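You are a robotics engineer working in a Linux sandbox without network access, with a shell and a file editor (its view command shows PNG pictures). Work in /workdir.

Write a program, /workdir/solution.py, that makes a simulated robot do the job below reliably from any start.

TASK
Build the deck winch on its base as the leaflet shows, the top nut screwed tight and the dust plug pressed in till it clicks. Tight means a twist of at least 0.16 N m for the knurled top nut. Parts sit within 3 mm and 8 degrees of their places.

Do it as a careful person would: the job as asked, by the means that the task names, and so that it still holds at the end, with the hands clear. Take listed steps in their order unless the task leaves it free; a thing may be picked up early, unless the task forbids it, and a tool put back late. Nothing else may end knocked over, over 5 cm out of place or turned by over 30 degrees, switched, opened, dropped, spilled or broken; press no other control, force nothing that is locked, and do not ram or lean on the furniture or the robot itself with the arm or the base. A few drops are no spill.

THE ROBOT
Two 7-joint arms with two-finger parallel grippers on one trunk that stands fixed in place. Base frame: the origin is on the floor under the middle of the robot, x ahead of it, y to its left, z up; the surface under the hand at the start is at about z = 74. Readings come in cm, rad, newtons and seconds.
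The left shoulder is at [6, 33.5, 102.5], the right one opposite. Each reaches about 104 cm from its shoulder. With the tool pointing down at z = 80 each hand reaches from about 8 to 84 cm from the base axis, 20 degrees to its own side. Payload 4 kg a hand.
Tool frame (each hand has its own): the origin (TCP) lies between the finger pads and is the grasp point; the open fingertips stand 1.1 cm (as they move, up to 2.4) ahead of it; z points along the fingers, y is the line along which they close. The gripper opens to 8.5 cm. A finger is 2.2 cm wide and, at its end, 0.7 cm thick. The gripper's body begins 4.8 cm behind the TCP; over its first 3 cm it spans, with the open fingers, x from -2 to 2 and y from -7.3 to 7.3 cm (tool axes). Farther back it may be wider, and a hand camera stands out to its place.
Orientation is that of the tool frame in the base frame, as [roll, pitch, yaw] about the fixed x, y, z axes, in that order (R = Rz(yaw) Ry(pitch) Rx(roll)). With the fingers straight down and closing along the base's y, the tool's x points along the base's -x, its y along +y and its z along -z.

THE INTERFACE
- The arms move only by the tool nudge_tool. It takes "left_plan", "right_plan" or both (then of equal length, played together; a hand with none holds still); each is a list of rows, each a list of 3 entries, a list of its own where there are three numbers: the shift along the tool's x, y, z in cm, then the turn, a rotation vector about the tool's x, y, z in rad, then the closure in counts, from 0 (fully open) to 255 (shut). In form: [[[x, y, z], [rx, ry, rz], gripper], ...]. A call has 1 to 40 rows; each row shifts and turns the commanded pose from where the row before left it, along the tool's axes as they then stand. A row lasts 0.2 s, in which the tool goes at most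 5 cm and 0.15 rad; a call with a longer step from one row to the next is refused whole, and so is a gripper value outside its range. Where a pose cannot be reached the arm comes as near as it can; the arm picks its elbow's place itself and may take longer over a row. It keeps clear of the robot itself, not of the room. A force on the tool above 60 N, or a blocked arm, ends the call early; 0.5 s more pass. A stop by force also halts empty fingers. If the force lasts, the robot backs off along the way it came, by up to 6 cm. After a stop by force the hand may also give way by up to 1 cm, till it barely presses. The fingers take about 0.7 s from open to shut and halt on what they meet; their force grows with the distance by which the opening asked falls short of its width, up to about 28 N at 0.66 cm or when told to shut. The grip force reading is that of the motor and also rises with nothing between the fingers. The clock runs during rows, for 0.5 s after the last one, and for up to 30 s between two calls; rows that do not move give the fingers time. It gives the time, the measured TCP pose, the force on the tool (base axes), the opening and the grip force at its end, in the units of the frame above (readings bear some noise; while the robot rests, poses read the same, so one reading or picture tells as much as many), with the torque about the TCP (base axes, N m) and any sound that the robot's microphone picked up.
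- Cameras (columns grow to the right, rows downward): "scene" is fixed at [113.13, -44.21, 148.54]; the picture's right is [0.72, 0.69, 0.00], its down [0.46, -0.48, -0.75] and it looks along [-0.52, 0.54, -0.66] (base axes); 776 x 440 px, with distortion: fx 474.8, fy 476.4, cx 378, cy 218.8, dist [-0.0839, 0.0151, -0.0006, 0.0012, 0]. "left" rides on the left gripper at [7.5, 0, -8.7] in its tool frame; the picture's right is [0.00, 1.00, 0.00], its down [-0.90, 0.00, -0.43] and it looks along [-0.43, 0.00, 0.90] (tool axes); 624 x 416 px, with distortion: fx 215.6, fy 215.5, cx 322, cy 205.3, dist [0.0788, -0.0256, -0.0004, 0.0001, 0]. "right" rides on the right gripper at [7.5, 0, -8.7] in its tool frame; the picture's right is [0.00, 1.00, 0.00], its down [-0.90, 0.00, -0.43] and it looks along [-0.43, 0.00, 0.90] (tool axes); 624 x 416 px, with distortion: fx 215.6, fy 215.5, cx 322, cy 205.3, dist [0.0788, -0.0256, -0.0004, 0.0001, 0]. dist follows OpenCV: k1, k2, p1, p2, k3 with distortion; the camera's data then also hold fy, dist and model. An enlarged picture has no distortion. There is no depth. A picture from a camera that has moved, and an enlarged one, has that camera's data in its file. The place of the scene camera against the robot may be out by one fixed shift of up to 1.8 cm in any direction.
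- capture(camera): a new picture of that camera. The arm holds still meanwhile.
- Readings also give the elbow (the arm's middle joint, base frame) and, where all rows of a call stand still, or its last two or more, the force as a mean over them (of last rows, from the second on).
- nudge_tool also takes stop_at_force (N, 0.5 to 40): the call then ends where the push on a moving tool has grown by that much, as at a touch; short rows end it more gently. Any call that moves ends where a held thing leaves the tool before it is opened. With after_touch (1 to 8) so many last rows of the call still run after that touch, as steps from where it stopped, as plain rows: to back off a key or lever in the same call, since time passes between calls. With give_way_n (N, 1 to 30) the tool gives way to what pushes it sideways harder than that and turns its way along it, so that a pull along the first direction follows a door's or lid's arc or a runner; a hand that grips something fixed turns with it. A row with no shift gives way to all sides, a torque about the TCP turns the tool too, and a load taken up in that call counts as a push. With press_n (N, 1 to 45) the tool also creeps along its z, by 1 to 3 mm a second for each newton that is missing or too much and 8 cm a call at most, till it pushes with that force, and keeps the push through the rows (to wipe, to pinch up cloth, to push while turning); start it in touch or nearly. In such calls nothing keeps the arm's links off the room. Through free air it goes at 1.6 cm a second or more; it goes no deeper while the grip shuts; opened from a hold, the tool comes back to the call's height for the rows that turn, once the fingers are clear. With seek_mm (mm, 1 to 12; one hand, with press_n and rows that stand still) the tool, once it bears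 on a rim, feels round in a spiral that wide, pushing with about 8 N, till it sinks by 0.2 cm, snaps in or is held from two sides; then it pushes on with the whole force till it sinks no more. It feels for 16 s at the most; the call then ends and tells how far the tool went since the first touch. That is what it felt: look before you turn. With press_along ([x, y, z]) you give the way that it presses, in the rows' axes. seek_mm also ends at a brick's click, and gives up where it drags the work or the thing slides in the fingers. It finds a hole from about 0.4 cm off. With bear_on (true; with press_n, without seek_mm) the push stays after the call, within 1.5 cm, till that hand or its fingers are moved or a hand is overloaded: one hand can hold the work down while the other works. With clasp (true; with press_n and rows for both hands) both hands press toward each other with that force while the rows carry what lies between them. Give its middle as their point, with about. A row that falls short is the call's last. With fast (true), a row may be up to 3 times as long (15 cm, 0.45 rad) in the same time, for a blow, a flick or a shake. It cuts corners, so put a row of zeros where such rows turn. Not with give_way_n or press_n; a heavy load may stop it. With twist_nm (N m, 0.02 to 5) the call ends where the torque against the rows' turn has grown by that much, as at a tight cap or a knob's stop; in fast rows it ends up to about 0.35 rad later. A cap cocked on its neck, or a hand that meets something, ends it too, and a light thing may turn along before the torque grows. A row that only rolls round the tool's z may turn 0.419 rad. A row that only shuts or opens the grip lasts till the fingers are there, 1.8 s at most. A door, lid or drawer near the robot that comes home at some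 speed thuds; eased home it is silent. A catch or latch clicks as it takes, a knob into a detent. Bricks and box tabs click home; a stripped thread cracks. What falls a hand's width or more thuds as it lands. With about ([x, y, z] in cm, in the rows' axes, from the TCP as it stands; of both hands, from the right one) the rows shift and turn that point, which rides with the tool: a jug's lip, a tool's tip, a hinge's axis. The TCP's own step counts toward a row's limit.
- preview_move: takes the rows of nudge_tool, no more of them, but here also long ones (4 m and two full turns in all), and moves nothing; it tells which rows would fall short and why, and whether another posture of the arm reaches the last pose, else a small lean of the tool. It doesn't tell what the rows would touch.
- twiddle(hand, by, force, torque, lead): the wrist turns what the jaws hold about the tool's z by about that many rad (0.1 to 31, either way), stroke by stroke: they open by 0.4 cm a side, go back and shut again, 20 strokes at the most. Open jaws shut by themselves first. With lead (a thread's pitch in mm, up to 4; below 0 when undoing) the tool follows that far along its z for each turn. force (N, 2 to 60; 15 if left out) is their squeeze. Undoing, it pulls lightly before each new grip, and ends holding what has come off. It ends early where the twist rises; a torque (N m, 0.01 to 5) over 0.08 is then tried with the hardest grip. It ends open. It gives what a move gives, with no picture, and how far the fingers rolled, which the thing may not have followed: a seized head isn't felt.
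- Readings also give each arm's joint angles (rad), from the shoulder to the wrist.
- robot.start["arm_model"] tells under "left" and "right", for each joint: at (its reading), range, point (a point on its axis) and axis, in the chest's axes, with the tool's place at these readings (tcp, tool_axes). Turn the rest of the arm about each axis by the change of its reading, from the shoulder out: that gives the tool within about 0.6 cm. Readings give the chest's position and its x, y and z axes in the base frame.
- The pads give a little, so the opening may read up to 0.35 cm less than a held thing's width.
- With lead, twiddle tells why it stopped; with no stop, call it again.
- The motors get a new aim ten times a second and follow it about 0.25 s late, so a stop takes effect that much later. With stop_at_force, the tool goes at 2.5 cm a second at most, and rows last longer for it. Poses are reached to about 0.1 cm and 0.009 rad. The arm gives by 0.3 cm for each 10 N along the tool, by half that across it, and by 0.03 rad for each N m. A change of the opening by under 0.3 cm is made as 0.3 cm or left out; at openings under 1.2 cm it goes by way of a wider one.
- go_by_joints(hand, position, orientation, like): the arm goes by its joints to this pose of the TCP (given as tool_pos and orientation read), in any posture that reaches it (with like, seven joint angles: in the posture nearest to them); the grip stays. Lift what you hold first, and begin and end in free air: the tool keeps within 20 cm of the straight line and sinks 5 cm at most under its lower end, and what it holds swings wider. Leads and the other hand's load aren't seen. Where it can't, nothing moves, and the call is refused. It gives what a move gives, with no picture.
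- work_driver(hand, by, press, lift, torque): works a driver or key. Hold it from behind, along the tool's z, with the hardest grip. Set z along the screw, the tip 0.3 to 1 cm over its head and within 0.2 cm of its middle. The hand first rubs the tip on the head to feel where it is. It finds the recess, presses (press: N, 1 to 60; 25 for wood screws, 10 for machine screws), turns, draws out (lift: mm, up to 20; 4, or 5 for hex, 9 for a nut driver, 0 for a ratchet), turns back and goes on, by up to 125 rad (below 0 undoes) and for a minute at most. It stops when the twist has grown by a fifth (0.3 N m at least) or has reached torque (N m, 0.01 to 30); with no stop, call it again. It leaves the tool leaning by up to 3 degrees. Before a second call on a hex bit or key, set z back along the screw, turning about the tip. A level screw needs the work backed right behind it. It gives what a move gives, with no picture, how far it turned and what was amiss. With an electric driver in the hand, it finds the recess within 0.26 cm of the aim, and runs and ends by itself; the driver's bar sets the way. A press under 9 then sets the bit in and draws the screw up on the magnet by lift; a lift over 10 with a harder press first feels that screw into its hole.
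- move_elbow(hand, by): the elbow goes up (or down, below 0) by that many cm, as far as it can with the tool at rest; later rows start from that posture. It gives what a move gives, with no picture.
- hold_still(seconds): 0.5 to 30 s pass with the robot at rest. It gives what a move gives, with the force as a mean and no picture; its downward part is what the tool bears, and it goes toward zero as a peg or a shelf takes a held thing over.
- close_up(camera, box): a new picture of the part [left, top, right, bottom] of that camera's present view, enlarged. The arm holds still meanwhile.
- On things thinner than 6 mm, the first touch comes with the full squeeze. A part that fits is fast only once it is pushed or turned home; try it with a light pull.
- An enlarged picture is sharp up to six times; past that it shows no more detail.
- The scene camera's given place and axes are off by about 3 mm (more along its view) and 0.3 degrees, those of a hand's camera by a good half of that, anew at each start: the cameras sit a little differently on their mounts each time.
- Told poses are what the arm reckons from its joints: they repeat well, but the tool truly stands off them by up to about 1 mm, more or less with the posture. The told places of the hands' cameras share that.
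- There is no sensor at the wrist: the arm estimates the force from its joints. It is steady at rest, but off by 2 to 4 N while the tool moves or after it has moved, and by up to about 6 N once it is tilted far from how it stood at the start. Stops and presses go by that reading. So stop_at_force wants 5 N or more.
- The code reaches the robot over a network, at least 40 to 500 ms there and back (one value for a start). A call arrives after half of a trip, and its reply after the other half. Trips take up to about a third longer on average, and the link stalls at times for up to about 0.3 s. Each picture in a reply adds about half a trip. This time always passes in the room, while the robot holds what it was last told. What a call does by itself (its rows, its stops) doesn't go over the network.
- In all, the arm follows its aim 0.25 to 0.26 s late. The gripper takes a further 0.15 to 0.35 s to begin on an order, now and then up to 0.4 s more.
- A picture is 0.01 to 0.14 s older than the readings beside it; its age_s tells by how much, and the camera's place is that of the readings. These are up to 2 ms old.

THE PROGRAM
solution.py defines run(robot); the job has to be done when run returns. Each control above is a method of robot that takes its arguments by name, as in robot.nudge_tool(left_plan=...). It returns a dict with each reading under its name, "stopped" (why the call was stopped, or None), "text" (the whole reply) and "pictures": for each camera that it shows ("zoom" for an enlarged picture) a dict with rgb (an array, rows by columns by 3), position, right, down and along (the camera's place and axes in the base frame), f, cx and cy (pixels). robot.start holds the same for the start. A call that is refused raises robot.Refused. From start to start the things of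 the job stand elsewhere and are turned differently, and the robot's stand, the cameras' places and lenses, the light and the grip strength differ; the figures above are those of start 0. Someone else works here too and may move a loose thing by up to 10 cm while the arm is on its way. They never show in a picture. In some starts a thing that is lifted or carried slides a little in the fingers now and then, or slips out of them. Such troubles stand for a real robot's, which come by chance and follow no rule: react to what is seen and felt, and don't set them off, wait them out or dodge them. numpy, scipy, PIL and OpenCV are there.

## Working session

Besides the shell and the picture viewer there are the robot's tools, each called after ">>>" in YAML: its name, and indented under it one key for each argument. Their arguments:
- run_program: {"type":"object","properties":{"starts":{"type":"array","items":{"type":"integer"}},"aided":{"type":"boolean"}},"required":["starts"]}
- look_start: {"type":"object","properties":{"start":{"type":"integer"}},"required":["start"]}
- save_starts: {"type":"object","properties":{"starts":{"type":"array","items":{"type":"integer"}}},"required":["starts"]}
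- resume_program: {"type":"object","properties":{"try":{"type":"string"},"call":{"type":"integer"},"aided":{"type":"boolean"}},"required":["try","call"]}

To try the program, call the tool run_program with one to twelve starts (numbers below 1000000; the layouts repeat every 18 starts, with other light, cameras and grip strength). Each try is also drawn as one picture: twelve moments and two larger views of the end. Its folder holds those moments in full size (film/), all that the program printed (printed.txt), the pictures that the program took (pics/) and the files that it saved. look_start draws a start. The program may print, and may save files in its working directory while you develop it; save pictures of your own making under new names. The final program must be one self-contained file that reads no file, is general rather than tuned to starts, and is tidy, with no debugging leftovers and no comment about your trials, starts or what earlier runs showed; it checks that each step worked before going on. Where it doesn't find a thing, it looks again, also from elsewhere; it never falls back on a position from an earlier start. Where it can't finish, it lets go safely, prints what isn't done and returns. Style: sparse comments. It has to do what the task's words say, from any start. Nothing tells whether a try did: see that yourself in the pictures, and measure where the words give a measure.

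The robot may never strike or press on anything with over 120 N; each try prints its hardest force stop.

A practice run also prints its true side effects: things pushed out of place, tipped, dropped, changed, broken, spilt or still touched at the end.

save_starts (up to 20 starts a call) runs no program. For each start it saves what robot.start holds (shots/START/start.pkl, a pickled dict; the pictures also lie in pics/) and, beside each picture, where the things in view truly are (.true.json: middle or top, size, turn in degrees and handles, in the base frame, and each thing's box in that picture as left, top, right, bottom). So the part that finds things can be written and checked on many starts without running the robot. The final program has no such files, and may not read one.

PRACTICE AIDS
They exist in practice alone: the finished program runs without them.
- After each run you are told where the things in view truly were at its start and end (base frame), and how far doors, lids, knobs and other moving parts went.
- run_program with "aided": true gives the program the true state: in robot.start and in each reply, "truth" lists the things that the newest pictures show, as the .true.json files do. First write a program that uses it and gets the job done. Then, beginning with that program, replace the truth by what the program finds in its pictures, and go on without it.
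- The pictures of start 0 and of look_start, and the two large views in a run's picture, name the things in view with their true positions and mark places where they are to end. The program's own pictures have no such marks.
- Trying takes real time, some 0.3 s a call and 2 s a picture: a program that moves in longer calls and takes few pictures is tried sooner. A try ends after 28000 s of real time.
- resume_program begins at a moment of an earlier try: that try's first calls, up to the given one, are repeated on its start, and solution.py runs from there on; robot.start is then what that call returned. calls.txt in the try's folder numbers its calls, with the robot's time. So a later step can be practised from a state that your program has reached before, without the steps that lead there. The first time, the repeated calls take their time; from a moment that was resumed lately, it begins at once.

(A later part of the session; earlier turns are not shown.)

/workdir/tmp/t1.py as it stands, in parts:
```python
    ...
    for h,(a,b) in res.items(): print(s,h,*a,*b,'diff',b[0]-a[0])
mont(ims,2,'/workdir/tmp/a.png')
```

>>> run_program:
  starts: [100,101,102,103,104,105,106,107,108,109,110,111]

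```text
start 100: the program ran to its end; ended at 718 s after 294 calls; force stops 0; side effects: none; picture: runs/027_start100/film.png
truly, at the start (base frame, cm): gear pin middle [57.7, -29.2, 75.2], turned 125.0 degrees; winch gear middle [86.7, -29.7, 74.6], turned 135.0 degrees; roller bearing middle [80.0, -8.2, 74.9], turned 18.0 degrees; gear pin middle [60.0, 5.6, 75.2], turned -33.0 degrees; winch gear middle [74.0, -36.3, 74.6], turned 115.0 degrees; roller bearing middle [57.3, -14.1, 74.9], turned -63.0 degrees; thrust washer middle [66.0, -28.0, 75.0], turned 90.0 degrees; bearing spacer middle [45.6, -31.1, 74.6], turned -116.0 degrees; winch drum middle [62.7, 35.6, 77.5], turned -107.0 degrees; drive shaft middle [53.6, 6.9, 77.2], turned 23.0 degrees; knurled top nut middle [47.9, 24.9, 74.7], turned -16.0 degrees; dust plug middle [65.2, -21.7, 74.9], turned 135.0 degrees; winch leaflet middle [34.8, -1.6, 87.3], turned 84.0 degrees; glove box middle [29.0, -48.0, 77.0], turned 93.0 degrees
truly, at the end (base frame, cm): gear pin middle [68.0, -1.1, 77.0], turned 124.0 degrees; winch gear middle [68.0, -1.1, 77.3], turned -135.0 degrees; roller bearing middle [68.0, 2.0, 82.6], turned 18.0 degrees; gear pin middle [68.0, 5.1, 77.0], turned -124.0 degrees; roller bearing middle [68.0, 2.1, 79.6], turned -62.0 degrees; thrust washer middle [68.0, 2.0, 78.5], turned 166.0 degrees; bearing spacer middle [68.1, 2.0, 81.1], turned -160.0 degrees; winch drum middle [68.1, 2.0, 80.3], turned -107.0 degrees; drive shaft middle [68.0, 2.0, 83.0], turned 24.0 degrees; knurled top nut middle [68.0, 2.0, 84.6], turned -12.0 degrees; dust plug middle [68.0, 2.0, 86.3], turned 134.0 degrees; glove box middle [29.0, -48.0, 77.0], turned 93.0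 degrees; screw box middle [29.0, 54.0, 76.9], turned 84.0 degrees; pu glue bottle middle [39.0, 83.0, 82.0], turned 100.0 degrees
The winch is built.

start 101: the program ran to its end; ended at 747 s after 306 calls; force stops 0; side effects: none; picture: runs/027_start101/film.png
truly, at the start (base frame, cm): gear pin middle [33.4, 1.9, 75.2], turned 60.0 degrees; winch gear middle [71.8, 17.2, 74.6], turned -16.0 degrees; roller bearing middle [62.8, 10.3, 74.9], turned -97.0 degrees; gear pin middle [48.2, 12.4, 75.2], turned -71.0 degrees; winch gear middle [56.8, -16.8, 74.6], turned 148.0 degrees; roller bearing middle [74.4, -23.3, 74.9], turned 149.0 degrees; thrust washer middle [59.0, 23.0, 75.0], turned -90.0 degrees; bearing spacer middle [71.9, -3.9, 74.6], turned 142.0 degrees; winch drum middle [63.5, -38.2, 77.5], turned -111.0 degrees; drive shaft middle [63.1, -21.9, 77.2], turned 40.0 degrees; knurled top nut middle [56.3, -25.8, 74.7], turned 134.0 degrees; dust plug middle [53.9, 1.5, 74.9], turned -32.0 degrees
truly, at the end (base frame, cm): gear pin middle [57.0, -4.0, 77.0], turned 61.0 degrees; winch gear middle [57.1, -10.2, 77.3], turned -2.0 degrees; roller bearing middle [57.0, -7.1, 79.6], turned -97.0 degrees; winch gear middle [57.0, -4.0, 77.3], turned 160.0 degrees; roller bearing middle [56.9, -7.1, 82.6], turned 150.0 degrees; thrust washer middle [57.0, -7.1, 78.5], turned -165.0 degrees; bearing spacer middle [57.0, -7.1, 81.1], turned 134.0 degrees; winch drum middle [57.0, -7.1, 80.3], turned -111.0 degrees; drive shaft middle [57.0, -7.0, 83.0], turned 41.0 degrees; knurled top nut middle [57.0, -7.0, 84.6], turned 137.0 degrees; dust plug middle [57.0, -7.0, 86.3], turned -33.0 degrees
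Trouble: the jaws did not get the gear.
The winch is built.

start 102: the program ran to its end; ended at 801 s after 356 calls; force stops 0; side effects: none; picture: runs/027_start102/film.png
truly, at the start (base frame, cm): gear pin middle [33.2, 10.8, 75.2], turned -1.0 degrees; winch gear middle [64.5, 1.5, 74.6], turned -107.0 degrees; roller bearing middle [70.6, -5.3, 74.9], turned 31.0 degrees; gear pin middle [45.8, -8.5, 75.2], turned -67.0 degrees; winch gear middle [60.4, 8.1, 74.6], turned 129.0 degrees; roller bearing middle [68.2, -14.3, 74.9], turned 164.0 degrees; thrust washer middle [59.0, 23.0, 75.0], turned -90.0 degrees; bearing spacer middle [38.8, -11.7, 74.6], turned 2.0 degrees; winch drum middle [54.7, -37.2, 77.5], turned -156.0 degrees; drive shaft middle [70.4, -23.4, 77.2], turned -24.0 degrees; knurled top nut middle [69.2, -42.6, 74.7], turned 19.0 degrees; dust plug middle [53.3, 15.9, 75.0], turned 17.0 degrees
truly, at the end (base frame, cm): winch drum middle [56.9, -7.0, 80.3], turned -155.0 degrees; drive shaft middle [57.0, -7.0, 83.0], turned -24.0 degrees; knurled top nut middle [57.0, -7.0, 84.6], turned 15.0 degrees; dust plug middle [57.0, -7.0, 86.3], turned -40.0 degrees
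Trouble: the jaws did not get the bearing spacer.
Trouble: the jaws did not get the dust plug.
The winch is built.

start 103: the program ran to its end; ended at 610 s after 252 calls; force stops 0; side effects: none; picture: runs/027_start103/film.png
truly, at the start (base frame, cm): gear pin middle [41.1, 7.9, 75.2], turned -150.0 degrees; winch gear middle [68.4, 10.7, 74.6], turned 44.0 degrees; roller bearing middle [79.3, 2.7, 74.9], turned -120.0 degrees; gear pin middle [48.2, 11.1, 75.2], turned -133.0 degrees; winch gear middle [78.5, 36.6, 74.6], turned 77.0 degrees; roller bearing middle [53.2, 7.1, 74.9], turned -119.0 degrees; thrust washer middle [64.0, 28.0, 75.0], turned -90.0 degrees; bearing spacer middle [39.6, 21.3, 74.6], turned 39.0 degrees; winch drum middle [47.7, -8.6, 77.5], turned -116.0 degrees; drive shaft middle [78.6, -26.7, 77.2], turned -60.0 degrees; knurled top nut middle [63.1, -13.8, 74.7], turned 173.0 degrees; dust plug middle [37.5, 6.9, 74.9], turned 4.0 degrees
truly, at the end (base frame, cm): winch gear middle [62.0, 1.0, 77.3], turned 45.0 degrees; roller bearing middle [62.0, -2.0, 82.6], turned -120.0 degrees; winch gear middle [62.0, -5.2, 77.3], turned 106.0 degrees; roller bearing middle [62.0, -2.0, 79.6], turned -120.0 degrees; thrust washer middle [62.0, -2.0, 78.5], turned -165.0 degrees; bearing spacer middle [62.0, -2.0, 81.1], turned -36.0 degrees; winch drum middle [62.0, -1.9, 80.3], turned -120.0 degrees; drive shaft middle [62.0, -2.0, 83.0], turned -60.0 degrees; knurled top nut middle [62.0, -2.0, 84.6], turned 173.0 degrees; dust plug middle [62.0, -2.0, 86.3], turned 4.0 degrees
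The winch is built.

start 104: the program ran to its end; ended at 625 s after 280 calls; force stops 0; side effects: none; picture: runs/027_start104/film.png
truly, at the start (base frame, cm): gear pin middle [69.7, -27.9, 75.2], turned 33.0 degrees; winch gear middle [64.9, -8.7, 74.6], turned 158.0 degrees; roller bearing middle [91.3, -6.2, 74.9], turned -15.0 degrees; gear pin middle [63.7, 20.5, 75.2], turned 100.0 degrees; winch gear middle [82.2, 9.4, 74.6], turned -157.0 degrees; roller bearing middle [52.0, 0.4, 74.9], turned -118.0 degrees; thrust washer middle [66.0, -18.0, 75.0], turned 90.0 degrees; bearing spacer middle [58.6, -19.6, 74.6], turned 159.0 degrees; winch drum middle [59.7, 40.0, 77.5], turned -115.0 degrees; drive shaft middle [66.3, 26.6, 77.2], turned -7.0 degrees; knurled top nut middle [54.6, 7.8, 74.7], turned 51.0 degrees; dust plug middle [62.4, 1.4, 74.9], turned 146.0 degrees; winch leaflet middle [37.6, 16.3, 87.3], turned 89.0 degrees; glove box middle [29.0, -38.0, 77.0], turned 93.0 degrees
truly, at the end (base frame, cm): gear pin middle [68.0, 8.9, 77.0], turned 33.0 degrees; winch gear middle [68.1, 15.1, 77.3], turned 143.0 degrees; roller bearing middle [68.0, 12.0, 82.6], turned -15.0 degrees; gear pin middle [68.0, 15.1, 77.0], turned 100.0 degrees; winch gear middle [68.0, 8.9, 77.3], turned -97.0 degrees; roller bearing middle [68.0, 12.1, 79.6], turned -118.0 degrees; thrust washer middle [68.1, 12.0, 78.5], turned 151.0 degrees; bearing spacer middle [68.0, 12.0, 81.1], turned 159.0 degrees; winch drum middle [68.0, 12.0, 80.3], turned -115.0 degrees; drive shaft middle [68.0, 12.0, 83.0], turned -7.0 degrees; knurled top nut middle [68.0, 12.0, 84.6], turned 52.0 degrees; dust plug middle [68.0, 12.0, 86.3],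 turned 146.0 degrees; glove box middle [29.0, -38.0, 77.0], turned 93.0 degrees; screw box middle [29.0, 64.0, 76.9], turned 84.0 degrees; winch leaflet middle [37.6, 16.3, 87.3], turned 89.0 degrees; screw box middle [29.0, -76.0, 76.5], turned 95.0 degrees
The winch is built.

start 105: the program ran to its end; ended at 609 s after 272 calls; force stops 0; side effects: none; picture: runs/027_start105/film.png
truly, at the start (base frame, cm): gear pin middle [61.2, 19.7, 75.2], turned -12.0 degrees; winch gear middle [66.7, 4.7, 74.6], turned -111.0 degrees; roller bearing middle [67.3, 24.9, 74.9], turned 15.0 degrees; gear pin middle [46.4, -10.4, 75.2], turned -13.0 degrees; winch gear middle [72.0, -16.1, 74.6], turned 170.0 degrees; roller bearing middle [53.2, -7.1, 74.9], turned -163.0 degrees; thrust washer middle [59.0, 12.9, 75.0], turned -91.0 degrees; bearing spacer middle [68.2, -23.8, 74.6], turned -109.0 degrees; winch drum middle [60.5, -43.3, 77.5], turned -3.0 degrees; drive shaft middle [48.5, -18.1, 77.2], turned -161.0 degrees; knurled top nut middle [41.3, -19.4, 74.7], turned -128.0 degrees; dust plug middle [42.1, -4.6, 74.9], turned 94.0 degrees
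truly, at the end (base frame, cm): gear pin middle [57.0, -20.1, 77.0], turned -12.0 degrees; winch gear middle [57.0, -20.1, 77.3], turned -111.0 degrees; roller bearing middle [57.0, -17.0, 82.6], turned 15.0 degrees; gear pin middle [57.0, -13.9, 77.1], turned -13.0 degrees; winch gear middle [57.0, -13.9, 77.3], turned 126.0 degrees; roller bearing middle [57.0, -17.0, 79.6], turned -163.0 degrees; thrust washer middle [57.0, -17.0, 78.5], turned -91.0 degrees; bearing spacer middle [57.0, -17.0, 81.1], turned -109.0 degrees; winch drum middle [56.9, -17.0, 80.3], turned -3.0 degrees; drive shaft middle [57.0, -17.0, 83.0], turned -161.0 degrees; knurled top nut middle [57.0, -17.0, 84.6], turned -131.0 degrees; dust plug middle [57.0, -17.0, 86.3], turned 95.0 degrees
The winch is built.

start 106: the program ran to its end; ended at 3029 s after 1252 calls; force stops 0; side effects: none; picture: runs/027_start106/film.png
truly, at the start (base frame, cm): gear pin middle [68.9, 22.4, 75.2], turned 88.0 degrees; winch gear middle [76.7, 7.8, 74.6], turned -179.0 degrees; roller bearing middle [56.8, -21.5, 74.9], turned 174.0 degrees; gear pin middle [51.9, -26.0, 75.2], turned 4.0 degrees; winch gear middle [79.5, 1.2, 74.6], turned 169.0 degrees; roller bearing middle [81.2, -27.7, 74.9], turned -32.0 degrees; thrust washer middle [66.0, -23.0, 75.0], turned 90.0 degrees; bearing spacer middle [57.5, -10.1, 74.6], turned 6.0 degrees; winch drum middle [59.1, 40.8, 77.5], turned -28.0 degrees; drive shaft middle [58.9, 5.9, 77.2], turned -33.0 degrees; knurled top nut middle [46.9, 26.5, 74.7], turned 10.0 degrees; dust plug middle [51.8, 12.3, 74.9], turned -130.0 degrees; winch leaflet middle [36.3, -4.6, 87.3], turned 91.0 degrees; glove box middle [29.0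, -43.0, 77.0], turned 93.0 degrees
truly, at the end (base frame, cm): winch drum middle [68.1, 6.9, 80.3], turned -29.0 degrees; drive shaft middle [68.1, 7.0, 83.0], turned -32.0 degrees; knurled top nut middle [68.0, 7.0, 84.6], turned 30.0 degrees; dust plug middle [67.7, 7.5, 87.1], turned 11.0 degrees; glove box middle [29.0, -43.0, 77.0], turned 93.0 degrees; screw box middle [29.0, 59.0, 76.9], turned 84.0 degrees
Trouble: the jaws did not get the gear.
Trouble: the gear left the fingers.
Trouble: the dust plug left the fingers.
Trouble: the dust plug does not come to hand.
Trouble: the dust plug left the fingers.
Trouble: the dust plug does not come to hand.
Trouble: the left arm fell short.
Trouble: the dust plug is not to be seen.
Trouble: the dust plug is not to be seen.
Gave up. Not done: dust plug.

start 107: the program ran to its end; ended at 580 s after 254 calls; force stops 0; side effects: none; picture: runs/027_start107/film.png
truly, at the start (base frame, cm): gear pin middle [45.8, 18.4, 75.2], turned -141.0 degrees; winch gear middle [74.9, 21.0, 74.6], turned -115.0 degrees; roller bearing middle [58.6, 13.7, 74.9], turned 155.0 degrees; gear pin middle [40.9, 10.9, 75.2], turned 31.0 degrees; winch gear middle [43.4, -4.6, 74.6], turned 42.0 degrees; roller bearing middle [71.8, 1.3, 74.9], turned 149.0 degrees; thrust washer middle [59.0, 23.0, 75.0], turned -90.0 degrees; bearing spacer middle [62.1, 31.0, 74.6], turned 59.0 degrees; winch drum middle [63.9, -31.5, 77.5], turned 38.0 degrees; drive shaft middle [61.1, -21.2, 77.2], turned -92.0 degrees; knurled top nut middle [71.6, -8.4, 74.7], turned 73.0 degrees; dust plug middle [65.4, 9.4, 74.9], turned -30.0 degrees
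truly, at the end (base frame, cm): winch gear middle [57.0, -10.1, 77.3], turned -101.0 degrees; roller bearing middle [57.0, -7.0, 79.6], turned 155.0 degrees; roller bearing middle [57.0, -6.9, 82.6], turned 150.0 degrees; thrust washer middle [57.0, -7.0, 78.5], turned -165.0 degrees; bearing spacer middle [57.0, -7.0, 81.1], turned 60.0 degrees; winch drum middle [57.0, -6.9, 80.3], turned 39.0 degrees; drive shaft middle [57.0, -7.0, 83.0], turned -92.0 degrees; knurled top nut middle [57.0, -7.0, 84.6], turned 77.0 degrees; dust plug middle [57.0, -7.0, 86.3], turned -30.0 degrees
The winch is built.

start 108: the program ran to its end; ended at 1546 s after 565 calls; force stops 0; side effects: none; picture: runs/027_start108/film.png
truly, at the start (base frame, cm): gear pin middle [60.4, 13.0, 75.2], turned 134.0 degrees; winch gear middle [56.1, 4.2, 74.6], turned 3.0 degrees; roller bearing middle [92.2, 3.6, 74.9], turned 159.0 degrees; gear pin middle [65.9, -9.6, 75.2], turned -78.0 degrees; winch gear middle [60.9, -10.7, 74.6], turned 66.0 degrees; roller bearing middle [56.8, 20.1, 74.9], turned -126.0 degrees; thrust washer middle [66.0, -18.0, 75.0], turned 90.0 degrees; bearing spacer middle [82.9, -14.0, 74.6], turned 80.0 degrees; winch drum middle [59.7, 45.2, 77.5], turned -123.0 degrees; drive shaft middle [76.1, 14.3, 77.2], turned 97.0 degrees; knurled top nut middle [71.4, 23.0, 74.7], turned 117.0 degrees; dust plug middle [53.4, -0.5, 74.9], turned -100.0 degrees; winch leaflet middle [34.4, 7.4, 87.3], turned 83.0 degrees; glove box middle [29.0, -38.0, 77.0], turned 93.0 degrees
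truly, at the end (base frame, cm): gear pin middle [68.0, 8.9, 77.0], turned -166.0 degrees; winch gear middle [68.0, 15.1, 77.3], turned 3.0 degrees; roller bearing middle [92.2, 3.6, 74.9], turned 159.0 degrees; winch gear middle [68.0, 8.9, 77.3], turned 66.0 degrees; roller bearing middle [56.8, 20.1, 74.9], turned -126.0 degrees; thrust washer middle [67.9, 12.0, 78.5], turned 150.0 degrees; bearing spacer middle [82.9, -14.0, 74.6], turned 80.0 degrees; winch drum middle [59.7, 45.2, 77.5], turned -123.0 degrees; drive shaft middle [76.1, 14.3, 77.2], turned 97.0 degrees; knurled top nut middle [71.4, 23.0, 74.7], turned 117.0 degrees; dust plug middle [53.4, -0.5, 74.9], turned -100.0 degrees; glove box middle [29.0, -38.0, 77.0], turned 93.0 degrees; screw box middle [29.0, 64.0, 76.9], turned 84.0 degrees; screw box middle [29.0, -76.0, 76.5], turned 95.0 degrees
Trouble: the roller bearing is not to be seen.
Trouble: the roller bearing is not to be seen.
Trouble: the roller bearing is not to be seen.
Trouble: the roller bearing is not to be seen.
Gave up. Not done: roller bearing, bearing spacer, roller bearing, drive shaft, drum, top nut, dust plug.

start 109: the program ran to its end; ended at 675 s after 257 calls; force stops 0; side effects: none; picture: runs/027_start109/film.png
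truly, at the start (base frame, cm): gear pin middle [67.4, 7.1, 75.2], turned -122.0 degrees; winch gear middle [66.3, -15.3, 74.6], turned -136.0 degrees; roller bearing middle [71.8, 28.9, 74.9], turned -172.0 degrees; gear pin middle [49.4, -5.2, 75.2], turned -32.0 degrees; winch gear middle [72.5, 5.5, 74.6], turned -144.0 degrees; roller bearing middle [68.0, -5.7, 74.9], turned -160.0 degrees; thrust washer middle [59.0, 23.0, 75.0], turned -90.0 degrees; bearing spacer middle [45.4, -15.6, 74.6], turned 53.0 degrees; winch drum middle [57.9, -34.4, 77.5], turned 55.0 degrees; drive shaft middle [57.8, -20.2, 77.2], turned -118.0 degrees; knurled top nut middle [62.5, 10.2, 74.7], turned 99.0 degrees; dust plug middle [44.5, -5.8, 74.9], turned -7.0 degrees
truly, at the end (base frame, cm): gear pin middle [57.0, -4.0, 77.0], turned -122.0 degrees; winch gear middle [57.1, -4.0, 77.3], turned -165.0 degrees; roller bearing middle [57.0, -7.0, 79.6], turned -180.0 degrees; gear pin middle [57.0, -10.1, 77.0], turned -77.0 degrees; winch gear middle [57.0, -10.1, 77.3], turned -129.0 degrees; roller bearing middle [57.0, -7.0, 82.6], turned -160.0 degrees; thrust washer middle [57.0, -7.0, 78.5], turned -165.0 degrees; bearing spacer middle [57.0, -7.0, 81.1], turned 53.0 degrees; winch drum middle [57.0, -7.1, 80.3], turned 55.0 degrees; drive shaft middle [57.0, -7.0, 83.0], turned -117.0 degrees; knurled top nut middle [57.0, -7.0, 84.6], turned 100.0 degrees; dust plug middle [57.0, -7.0, 86.3], turned -8.0 degrees
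The winch is built.

start 110: the program ran to its end; ended at 674 s after 276 calls; force stops 0; side effects: none; picture: runs/027_start110/film.png
truly, at the start (base frame, cm): gear pin middle [65.7, 4.5, 75.2], turned 113.0 degrees; winch gear middle [51.1, 18.4, 74.6], turned 5.0 degrees; roller bearing middle [51.7, -6.2, 74.9], turned 152.0 degrees; gear pin middle [69.7, 1.7, 75.2], turned -19.0 degrees; winch gear middle [61.3, -4.8, 74.6], turned -159.0 degrees; roller bearing middle [54.5, 6.6, 74.9], turned -34.0 degrees; thrust washer middle [65.9, -18.0, 75.0], turned 86.0 degrees; bearing spacer middle [66.4, -11.8, 74.6], turned -27.0 degrees; winch drum middle [59.9, 45.7, 77.5], turned -65.0 degrees; drive shaft middle [76.4, 9.6, 77.2], turned -165.0 degrees; knurled top nut middle [65.9, 22.0, 74.7], turned -178.0 degrees; dust plug middle [82.2, -5.6, 74.9], turned 77.0 degrees; winch leaflet middle [37.5, 19.2, 87.3], turned 92.0 degrees; glove box middle [29.0, -38.0, 77.0], turned 93.0 degrees
truly, at the end (base frame, cm): gear pin middle [68.0, 8.9, 77.0], turned 113.0 degrees; roller bearing middle [68.1, 11.9, 82.6], turned 151.0 degrees; gear pin middle [68.0, 15.1, 77.0], turned -140.0 degrees; winch gear middle [68.0, 8.9, 77.3], turned 36.0 degrees; roller bearing middle [68.1, 12.0, 79.6], turned -34.0 degrees; thrust washer middle [68.0, 12.0, 78.5], turned 146.0 degrees; bearing spacer middle [68.0, 11.9, 81.1], turned -27.0 degrees; winch drum middle [68.1, 11.9, 80.3], turned -65.0 degrees; drive shaft middle [68.0, 12.0, 83.0], turned -167.0 degrees; knurled top nut middle [68.0, 12.0, 84.6], turned -176.0 degrees; dust plug middle [68.0, 12.0, 86.3], turned 76.0 degrees; glove box middle [29.0, -38.0, 77.0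], turned 93.0 degrees; screw box middle [29.0, 64.0, 76.9], turned 84.0 degrees; winch leaflet middle [37.5, 19.2, 87.3], turned 92.0 degrees; screw box middle [29.0, -76.0, 76.5], turned 95.0 degrees
The winch is built.

start 111: the program ran to its end; ended at 658 s after 257 calls; force stops 0; side effects: none; picture: runs/027_start111/film.png
truly, at the start (base frame, cm): gear pin middle [51.8, -15.3, 75.2], turned 14.0 degrees; winch gear middle [68.8, 7.8, 74.6], turned -125.0 degrees; roller bearing middle [65.5, 30.0, 74.9], turned 155.0 degrees; gear pin middle [49.1, 6.8, 75.2], turned -148.0 degrees; winch gear middle [76.1, 15.9, 74.6], turned -163.0 degrees; roller bearing middle [42.6, 7.4, 74.9], turned 135.0 degrees; thrust washer middle [64.0, 18.0, 75.0], turned -90.0 degrees; bearing spacer middle [71.0, -0.8, 74.6], turned 2.0 degrees; winch drum middle [64.9, -41.9, 77.5], turned 173.0 degrees; drive shaft middle [69.9, -7.7, 77.2], turned -49.0 degrees; knurled top nut middle [51.7, -9.2, 74.7], turned -114.0 degrees; dust plug middle [74.1, 26.3, 74.9], turned -78.0 degrees
truly, at the end (base frame, cm): gear pin middle [62.0, -8.9, 77.0], turned 14.0 degrees; winch gear middle [62.1, -8.9, 77.3], turned -125.0 degrees; roller bearing middle [62.1, -12.0, 82.6], turned 155.0 degrees; gear pin middle [62.0, -15.1, 77.0], turned -148.0 degrees; winch gear middle [62.0, -15.1, 77.3], turned -134.0 degrees; thrust washer middle [62.0, -12.0, 78.5], turned -165.0 degrees; bearing spacer middle [62.1, -12.0, 81.1], turned 2.0 degrees; winch drum middle [62.1, -11.9, 80.3], turned 173.0 degrees; drive shaft middle [62.0, -12.0, 83.0], turned -50.0 degrees; knurled top nut middle [62.0, -12.0, 84.6], turned -100.0 degrees; dust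 plug middle [62.0, -12.0, 86.3], turned -78.0 degrees
The winch is built.
```

```bash
cd /workdir && ls runs/027_start108 && ls runs/027_start108/pics | head -50 && cat dev/rn.py && cat tmp/sh.py
```

```text
calls.txt
film
film.png
pics
printed.txt
solution.py
000_left.json
000_left.png
000_right.json
000_right.png
000_scene.json
000_scene.png
005_zoom.json
005_zoom.png
006_left.json
006_left.png
007_zoom.json
007_zoom.png
010_left.json
010_left.png
011_zoom.json
011_zoom.png
014_left.json
014_left.png
015_zoom.json
015_zoom.png
017_left.json
017_left.png
018_zoom.json
018_zoom.png
022_zoom.json
022_zoom.png
023_right.json
023_right.png
024_zoom.json
024_zoom.png
027_right.json
027_right.png
028_zoom.json
028_zoom.png
031_right.json
031_right.png
032_zoom.json
032_zoom.png
034_right.json
034_right.png
035_zoom.json
035_zoom.png
040_zoom.json
040_zoom.png
044_zoom.json
044_zoom.png
055_zoom.json
055_zoom.png
064_zoom.json
064_zoom.png
"""access to a dev run: snapshots and views by call number"""
exec(open('/workdir/dev/off.py').read())
import gzip
PARTS={p.name:p for p in COUNTS}
TRUE={'gear pin':PIN,'winch gear':GEAR,'thrust washer':WASHER,'roller bearing':BEARING,'bearing spacer':SPACER,'drive shaft':SHAFT,'winch drum':DRUM,'knurled top nut':NUT,'dust plug':PLUG}
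class Run:
    def __init__(s,name):
        s.dir='/workdir/runs/'+name; s.log=pickle.load(open(s.dir+'/log.pkl','rb')); s.start,s.snaps=pickle.load(gzip.open(s.dir+'/snaps.pkl.gz'))
        files=sorted((f for f in glob.glob(s.dir+'/pics/*.png') if not f.split('/')[-1].startswith('000')),key=lambda f:int(f.split('/')[-1].split('_')[0])); s.file={}; s.last={}; last=None
        for i,(n,k,r,p) in enumerate(s.log,1):
            if 'left_tool_pos' in r: last=r
            if p: s.file[i]=files.pop(0)
            s.last[i]=last
        s.mount={h:Frame(*a['mount']) for h,a in zip(SIDE,s.snaps[-1]['arms'])}
        import os
        s.notes=open(s.dir+('/notes.txt' if os.path.exists(s.dir+'/notes.txt') else '/printed.txt')).read().splitlines()
    def view(s,i):
        h=s.log[i-1][1]['camera']; r=s.last[i]; tool=Frame(r[h+'_tool_pos'],euler(r[h+'_orientation']))
        return View(load(s.file[i][:-4]),tool@s.mount[h],tool,r[h+'_grip_width'])
    def truth(s,i,part=None): return [t for t in s.log[i-1][2].get('truth',[]) if part is None or TRUE.get(t['name']) is part]
    def snap(s,i): return [d for d in s.snaps if d['call']<=i][-1]
    def bench(s,i):
        d=i if isinstance(i,dict) else s.snap(i); b=Bench(); b.level=d['level']; b.base=Frame(*d['base']); b.leaflet=Frame(*d['leaflet']); b.others=d['others'].astype(np.float32)
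        b.fixed=d.get('fixed',s.snaps[0]['others']).astype(np.float32); b.top=d.get('top',b.fixed<7)
        b.loose,b.fitted=([Thing(PARTS[n],Frame(*f)) for n,f in d[k]] for k in ('loose','fitted')); return b
def seat_of(d): n,o,e=d['seat']; return Seat(PARTS[n],Frame(o),e)
def tilt_of(t): return round(math.acos(np.clip(t.frame.R[2,2],-1,1))/DEG)
"""python3 tmp/sh.py run call [call ...] [cols=n] : montage of the pictures at/before these calls, with truth printed"""
exec(open('/workdir/dev/rn.py').read())
R=Run(sys.argv[1]); ims=[]; cols=3; part=None; size=(520,347)
for a in sys.argv[2:]:
    if '=' in a: exec(a); continue
    i=max(k for k in R.file if k<=int(a)); im=cv2.resize(cv2.imread(R.file[i]),size,interpolation=cv2.INTER_AREA); cv2.putText(im,str(i),(5,20),0,0.7,(0,255,255),2); ims.append(im)
    if part: print(i,[(t['centre'],t.get('tilt')) for t in R.truth(i,part)])
mont(ims,cols,'tmp/a.png')
```

View /workdir/runs/027_start108/film.png

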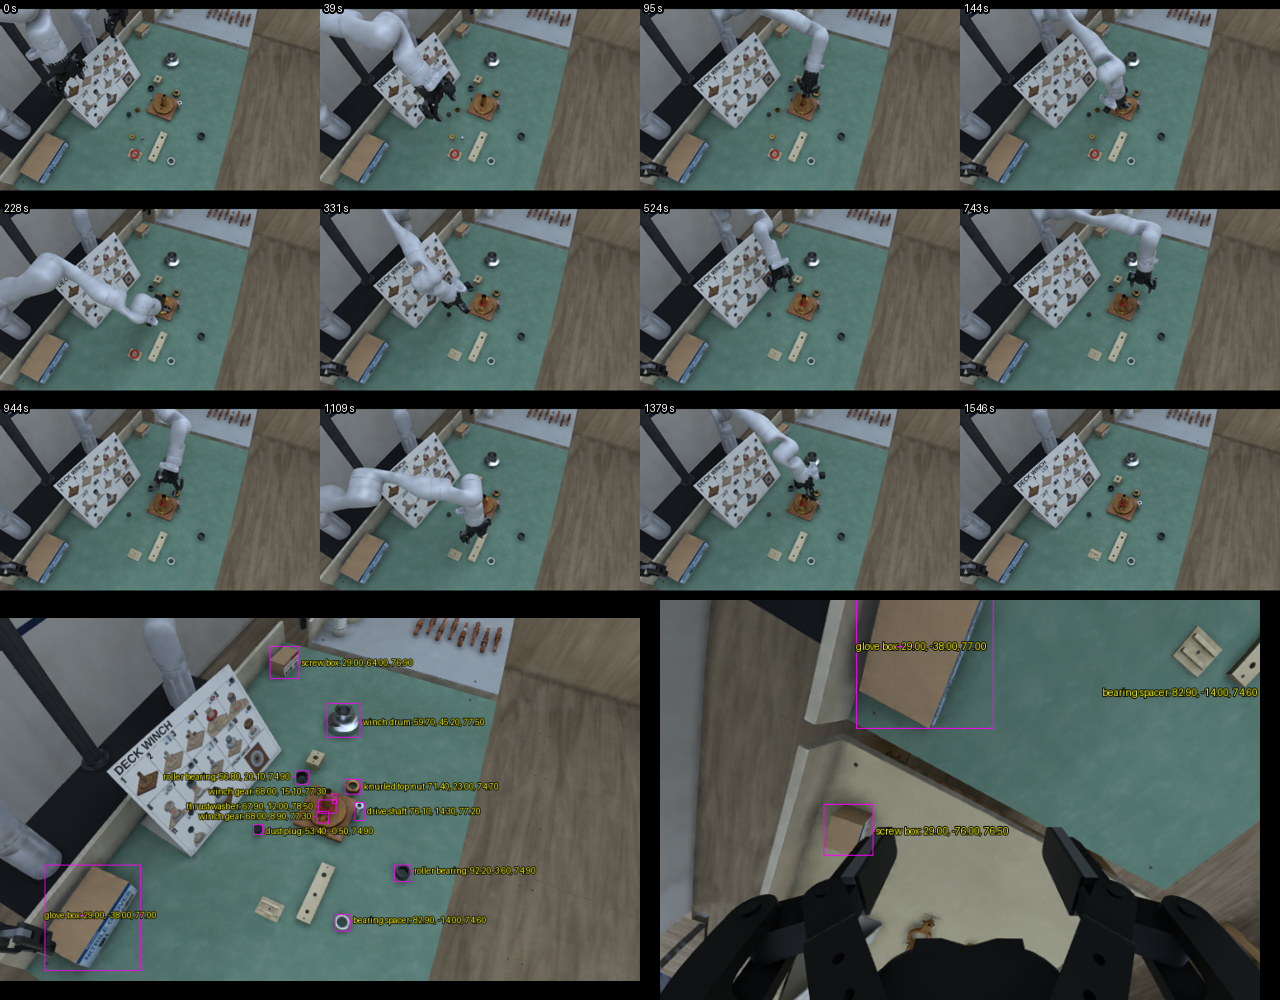

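View /workdir/runs/027_start106/film.png

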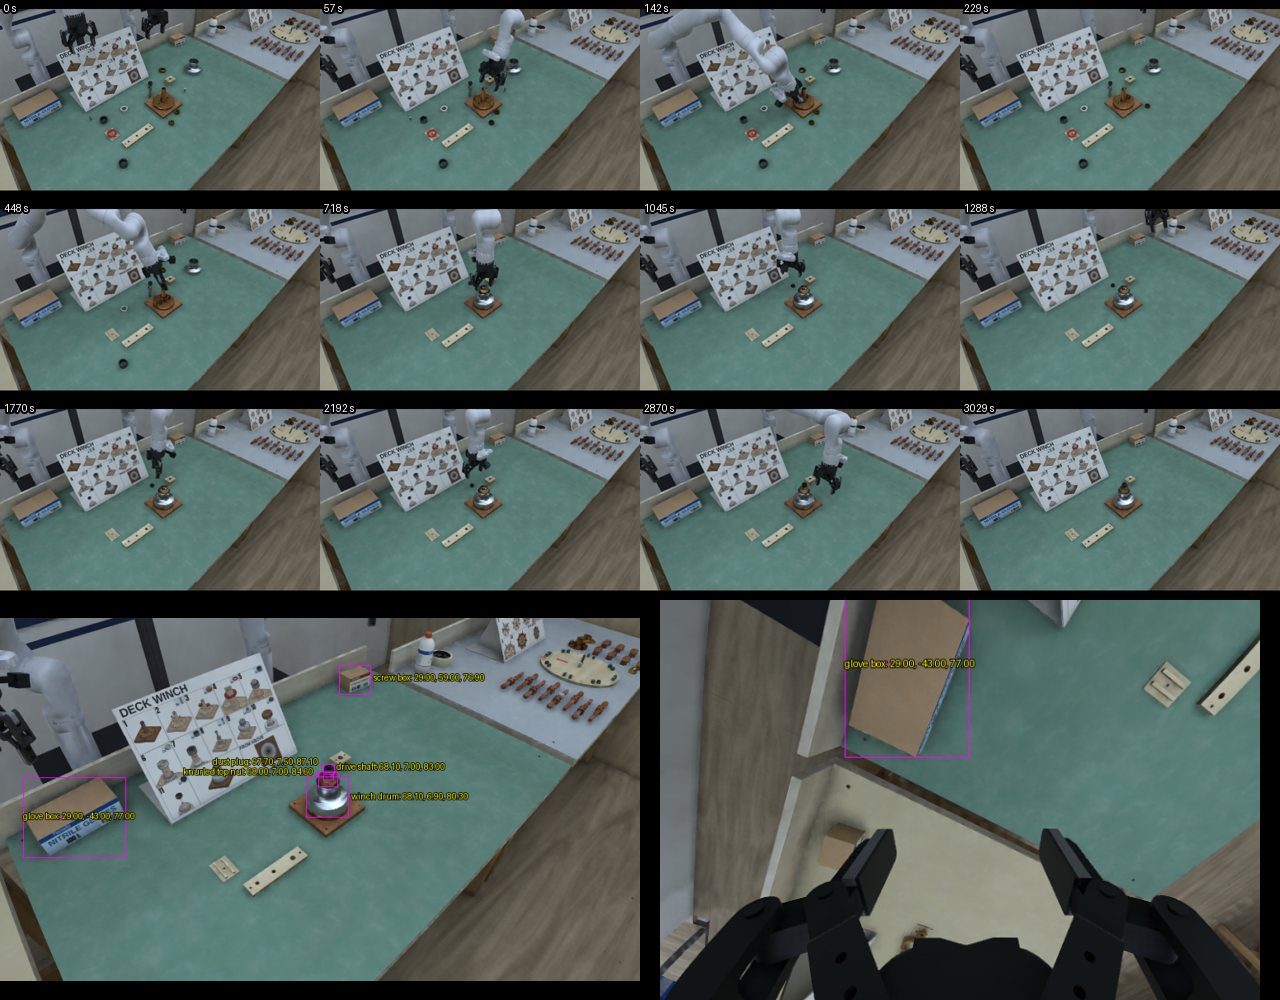

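```bash
cd /workdir && head -c 1500 runs/027_start106/calls.txt; echo; grep -n "left the\|twiddle" runs/027_start106/calls.txt | cut -c1-200 | head -20; for s in 100 101 102 103 104 105 106 107 108 109 110 111; do stat -c "%n %y" runs/027_start$s/film.png | cut -c1-55; done
```

```text
1 2.8 s nudge_tool
2 5.5 s nudge_tool
3 8.1 s nudge_tool
4 8.2 s close_up
5 8.5 s capture
6 8.6 s close_up
7 11.7 s nudge_tool
8 11.8 s capture
9 11.9 s close_up
10 18.4 s nudge_tool
11 18.5 s capture
12 18.7 s close_up
13 21.7 s nudge_tool
14 21.8 s capture
15 22.0 s close_up
16 26.2 s nudge_tool
17 29.0 s nudge_tool
18 29.1 s close_up
19 29.3 s capture
20 29.5 s close_up
21 32.6 s nudge_tool
22 32.7 s capture
23 32.8 s close_up
24 39.3 s nudge_tool
25 39.4 s capture
26 39.6 s close_up
27 42.6 s nudge_tool
28 42.7 s capture
29 42.9 s close_up
30 47.2 s nudge_tool
31 57.4 s nudge_tool
32 57.5 s close_up
33 59.6 s nudge_tool
34 66.0 s nudge_tool
35 66.1 s close_up
36 67.6 s nudge_tool
37 69.8 s nudge_tool
38 71.2 s nudge_tool
39 72.7 s nudge_tool
40 73.9 s nudge_tool
41 76.3 s nudge_tool
42 78.1 s nudge_tool
43 79.9 s nudge_tool
44 80.0 s close_up
45 82.1 s nudge_tool
46 83.9 s nudge_tool
47 85.5 s nudge_tool
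48 86.9 s nudge_tool
49 88.7 s nudge_tool
50 88.8 s close_up
51 90.9 s nudge_tool
52 92.8 s nudge_tool
53 94.0 s nudge_tool
54 96.2 s nudge_tool
55 96.3 s close_up
56 98.1 s nudge_tool
57 105.3 s nudge_tool
58 106.5 s nudge_tool
59 113.8 s nudge_tool
60 113.9 s close_up
61 115.4 s nudge_tool
62 117.6 s nudge_tool
63 118.8 s nudge_tool
64 120.2 s nudge_tool
65 121.4 s nudge_tool
66 125.6 s nudge_tool
67 127.4 s nudge_tool
68 129.2 s nudge_tool
69 129.3 s close_up
70 131.4 s nudge_tool
71 133.0 s nudge_tool
72 134.4 s nudge_tool
73 136.2 s nudge_tool
74 136.3 s close_up
75 
340:340 717.8 s twiddle
341:341 771.1 s twiddle
runs/027_start100/film.png 1970-01-01 00:00:00.00000000
runs/027_start101/film.png 1970-01-01 00:00:00.00000000
runs/027_start102/film.png 1970-01-01 00:00:00.00000000
runs/027_start103/film.png 1970-01-01 00:00:00.00000000
runs/027_start104/film.png 1970-01-01 00:00:00.00000000
runs/027_start105/film.png 1970-01-01 00:00:00.00000000
runs/027_start106/film.png 1970-01-01 00:00:00.00000000
runs/027_start107/film.png 1970-01-01 00:00:00.00000000
runs/027_start108/film.png 1970-01-01 00:00:00.00000000
runs/027_start109/film.png 1970-01-01 00:00:00.00000000
runs/027_start110/film.png 1970-01-01 00:00:00.00000000
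runs/027_start111/film.png 1970-01-01 00:00:00.00000000
```

```bash
cd /workdir && cat > tmp/shp.py <<'E'
"""python3 tmp/shp.py run from to [step] : montage of the zoom pictures by file number"""
import sys,glob,cv2,numpy as np
d='/workdir/runs/'+sys.argv[1]+'/pics/'; a,b=int(sys.argv[2]),int(sys.argv[3]); st=int(sys.argv[4]) if len(sys.argv)>4 else 1
fs=sorted(glob.glob(d+'*_zoom.png'),key=lambda f:int(f.split('/')[-1].split('_')[0]))
fs=[f for f in fs if a<=int(f.split('/')[-1].split('_')[0])<=b][::st][:30]
ims=[]
for f in fs:
    im=cv2.resize(cv2.imread(f),(312,208),interpolation=cv2.INTER_AREA); im=np.uint8(255*(im/255.)**0.7); cv2.putText(im,f.split('/')[-1].split('_')[0],(5,20),0,0.7,(0,255,255),2); ims.append(im)
while len(ims)%5: ims.append(0*ims[0])
cv2.imwrite('/workdir/tmp/a.png',np.vstack([np.hstack(ims[i:i+5]) for i in range(0,len(ims),5)]))
E
ls runs/027_start106/pics | grep zoom.png | sed 's/_zoom.png//' | sort -n | tr '\n' ' '; python3 tmp/shp.py 027_start106 345 560
```

```text
005 007 011 015 018 022 024 028 032 035 040 044 055 063 069 076 087 093 100 104 109 111 117 127 134 138 149 152 156 159 163 167 170 173 177 190 194 197 200 205 208 211 214 218 228 234 240 247 255 258 267 272 276 284 290 295 298 307 314 320 328 333 337 339 341 343 346 349 352 360 366 369 377 383 392 395 408 411 414 417 422 425 428 431 434 436 439 441 446 454 461 464 466 471 479 486 489 491 496 504 511 514 516 521 529 536 539 541 546 554 561 564 566 571 579 586 589 591 595 604 611 614 616 622 625 628 632 636 639 642 645 648 650 652 654 658 667 676 679 682 685 689 692 695 698 701 703 707 709 713 721 728 731 733 737 745 752 755 757 761 769 777 780 782 786 794 801 804 806 811 819 826 829 831 835 843 850 853 856 860 868 875 878 880 886 889 892 895 900 903 906 909 912 914 916 920 928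 935 938 940 945 953 960 963 965 969 977 984 987 989 994 1002 1009 1012 1014 1018 1026 1033 1036 1038 1043 1051 1058 1061 1063 1067 1075 1088 1091 1094 1097 1101 1105 1108 1111 1114 1116 1118 1121 1124 1126 1129 1132 1134 1137 1140 1142 1146 1148 1150 1152 1154 1156 1159 1161 1166 1168 1170 1172 1175 1178 1180 1185 1187 1189 1192 1194 1196 1198 1201 1203 1209 1212 1215 1218 1222 1225 1228 1231 1234 1236 1239 1242 1244 1246 1249 1251 1256 1259 1264 1266 1268 1270 1273 1275 1277 1280 1283 1286 1288 1293 1295 1297 1300 1303 1305 1308 1310 1316 1318 1320 1322 
```

View /workdir/tmp/a.png

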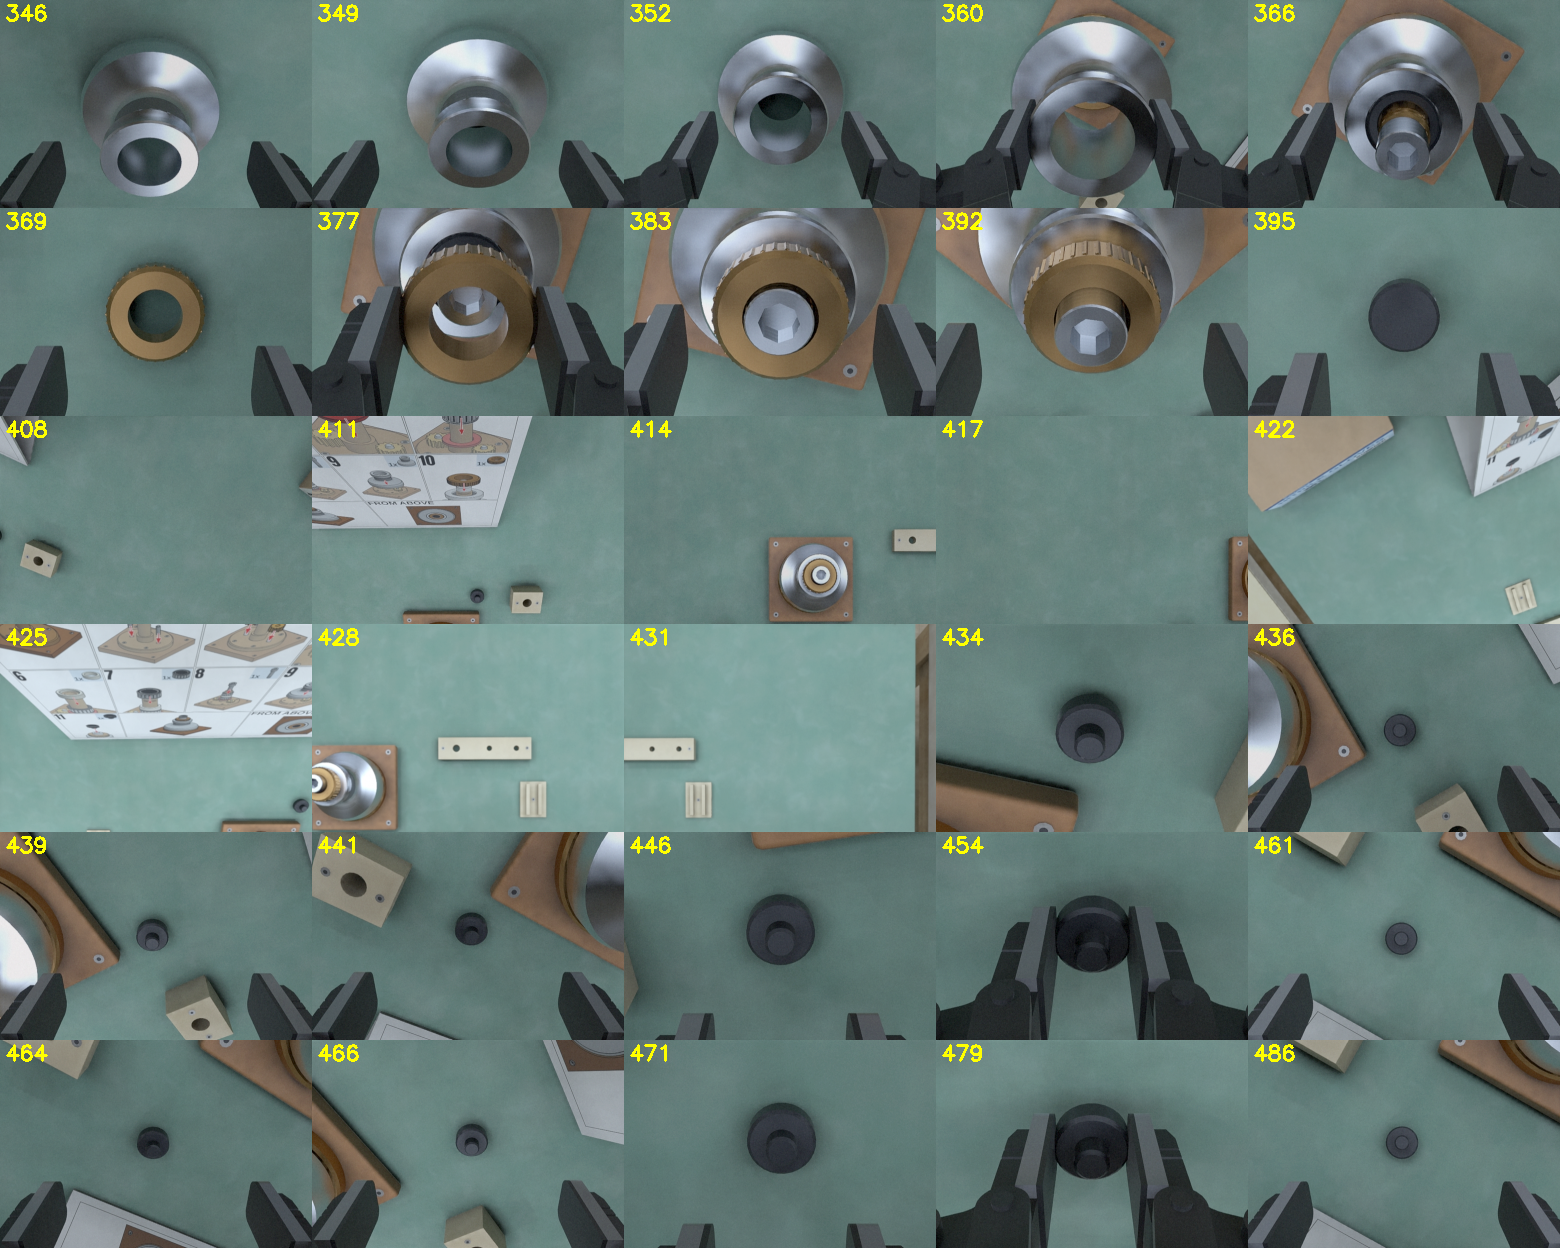

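```bash
cd /workdir && python3 tmp/shp.py 027_start106 1036 1140
```

```text
(no output)
```

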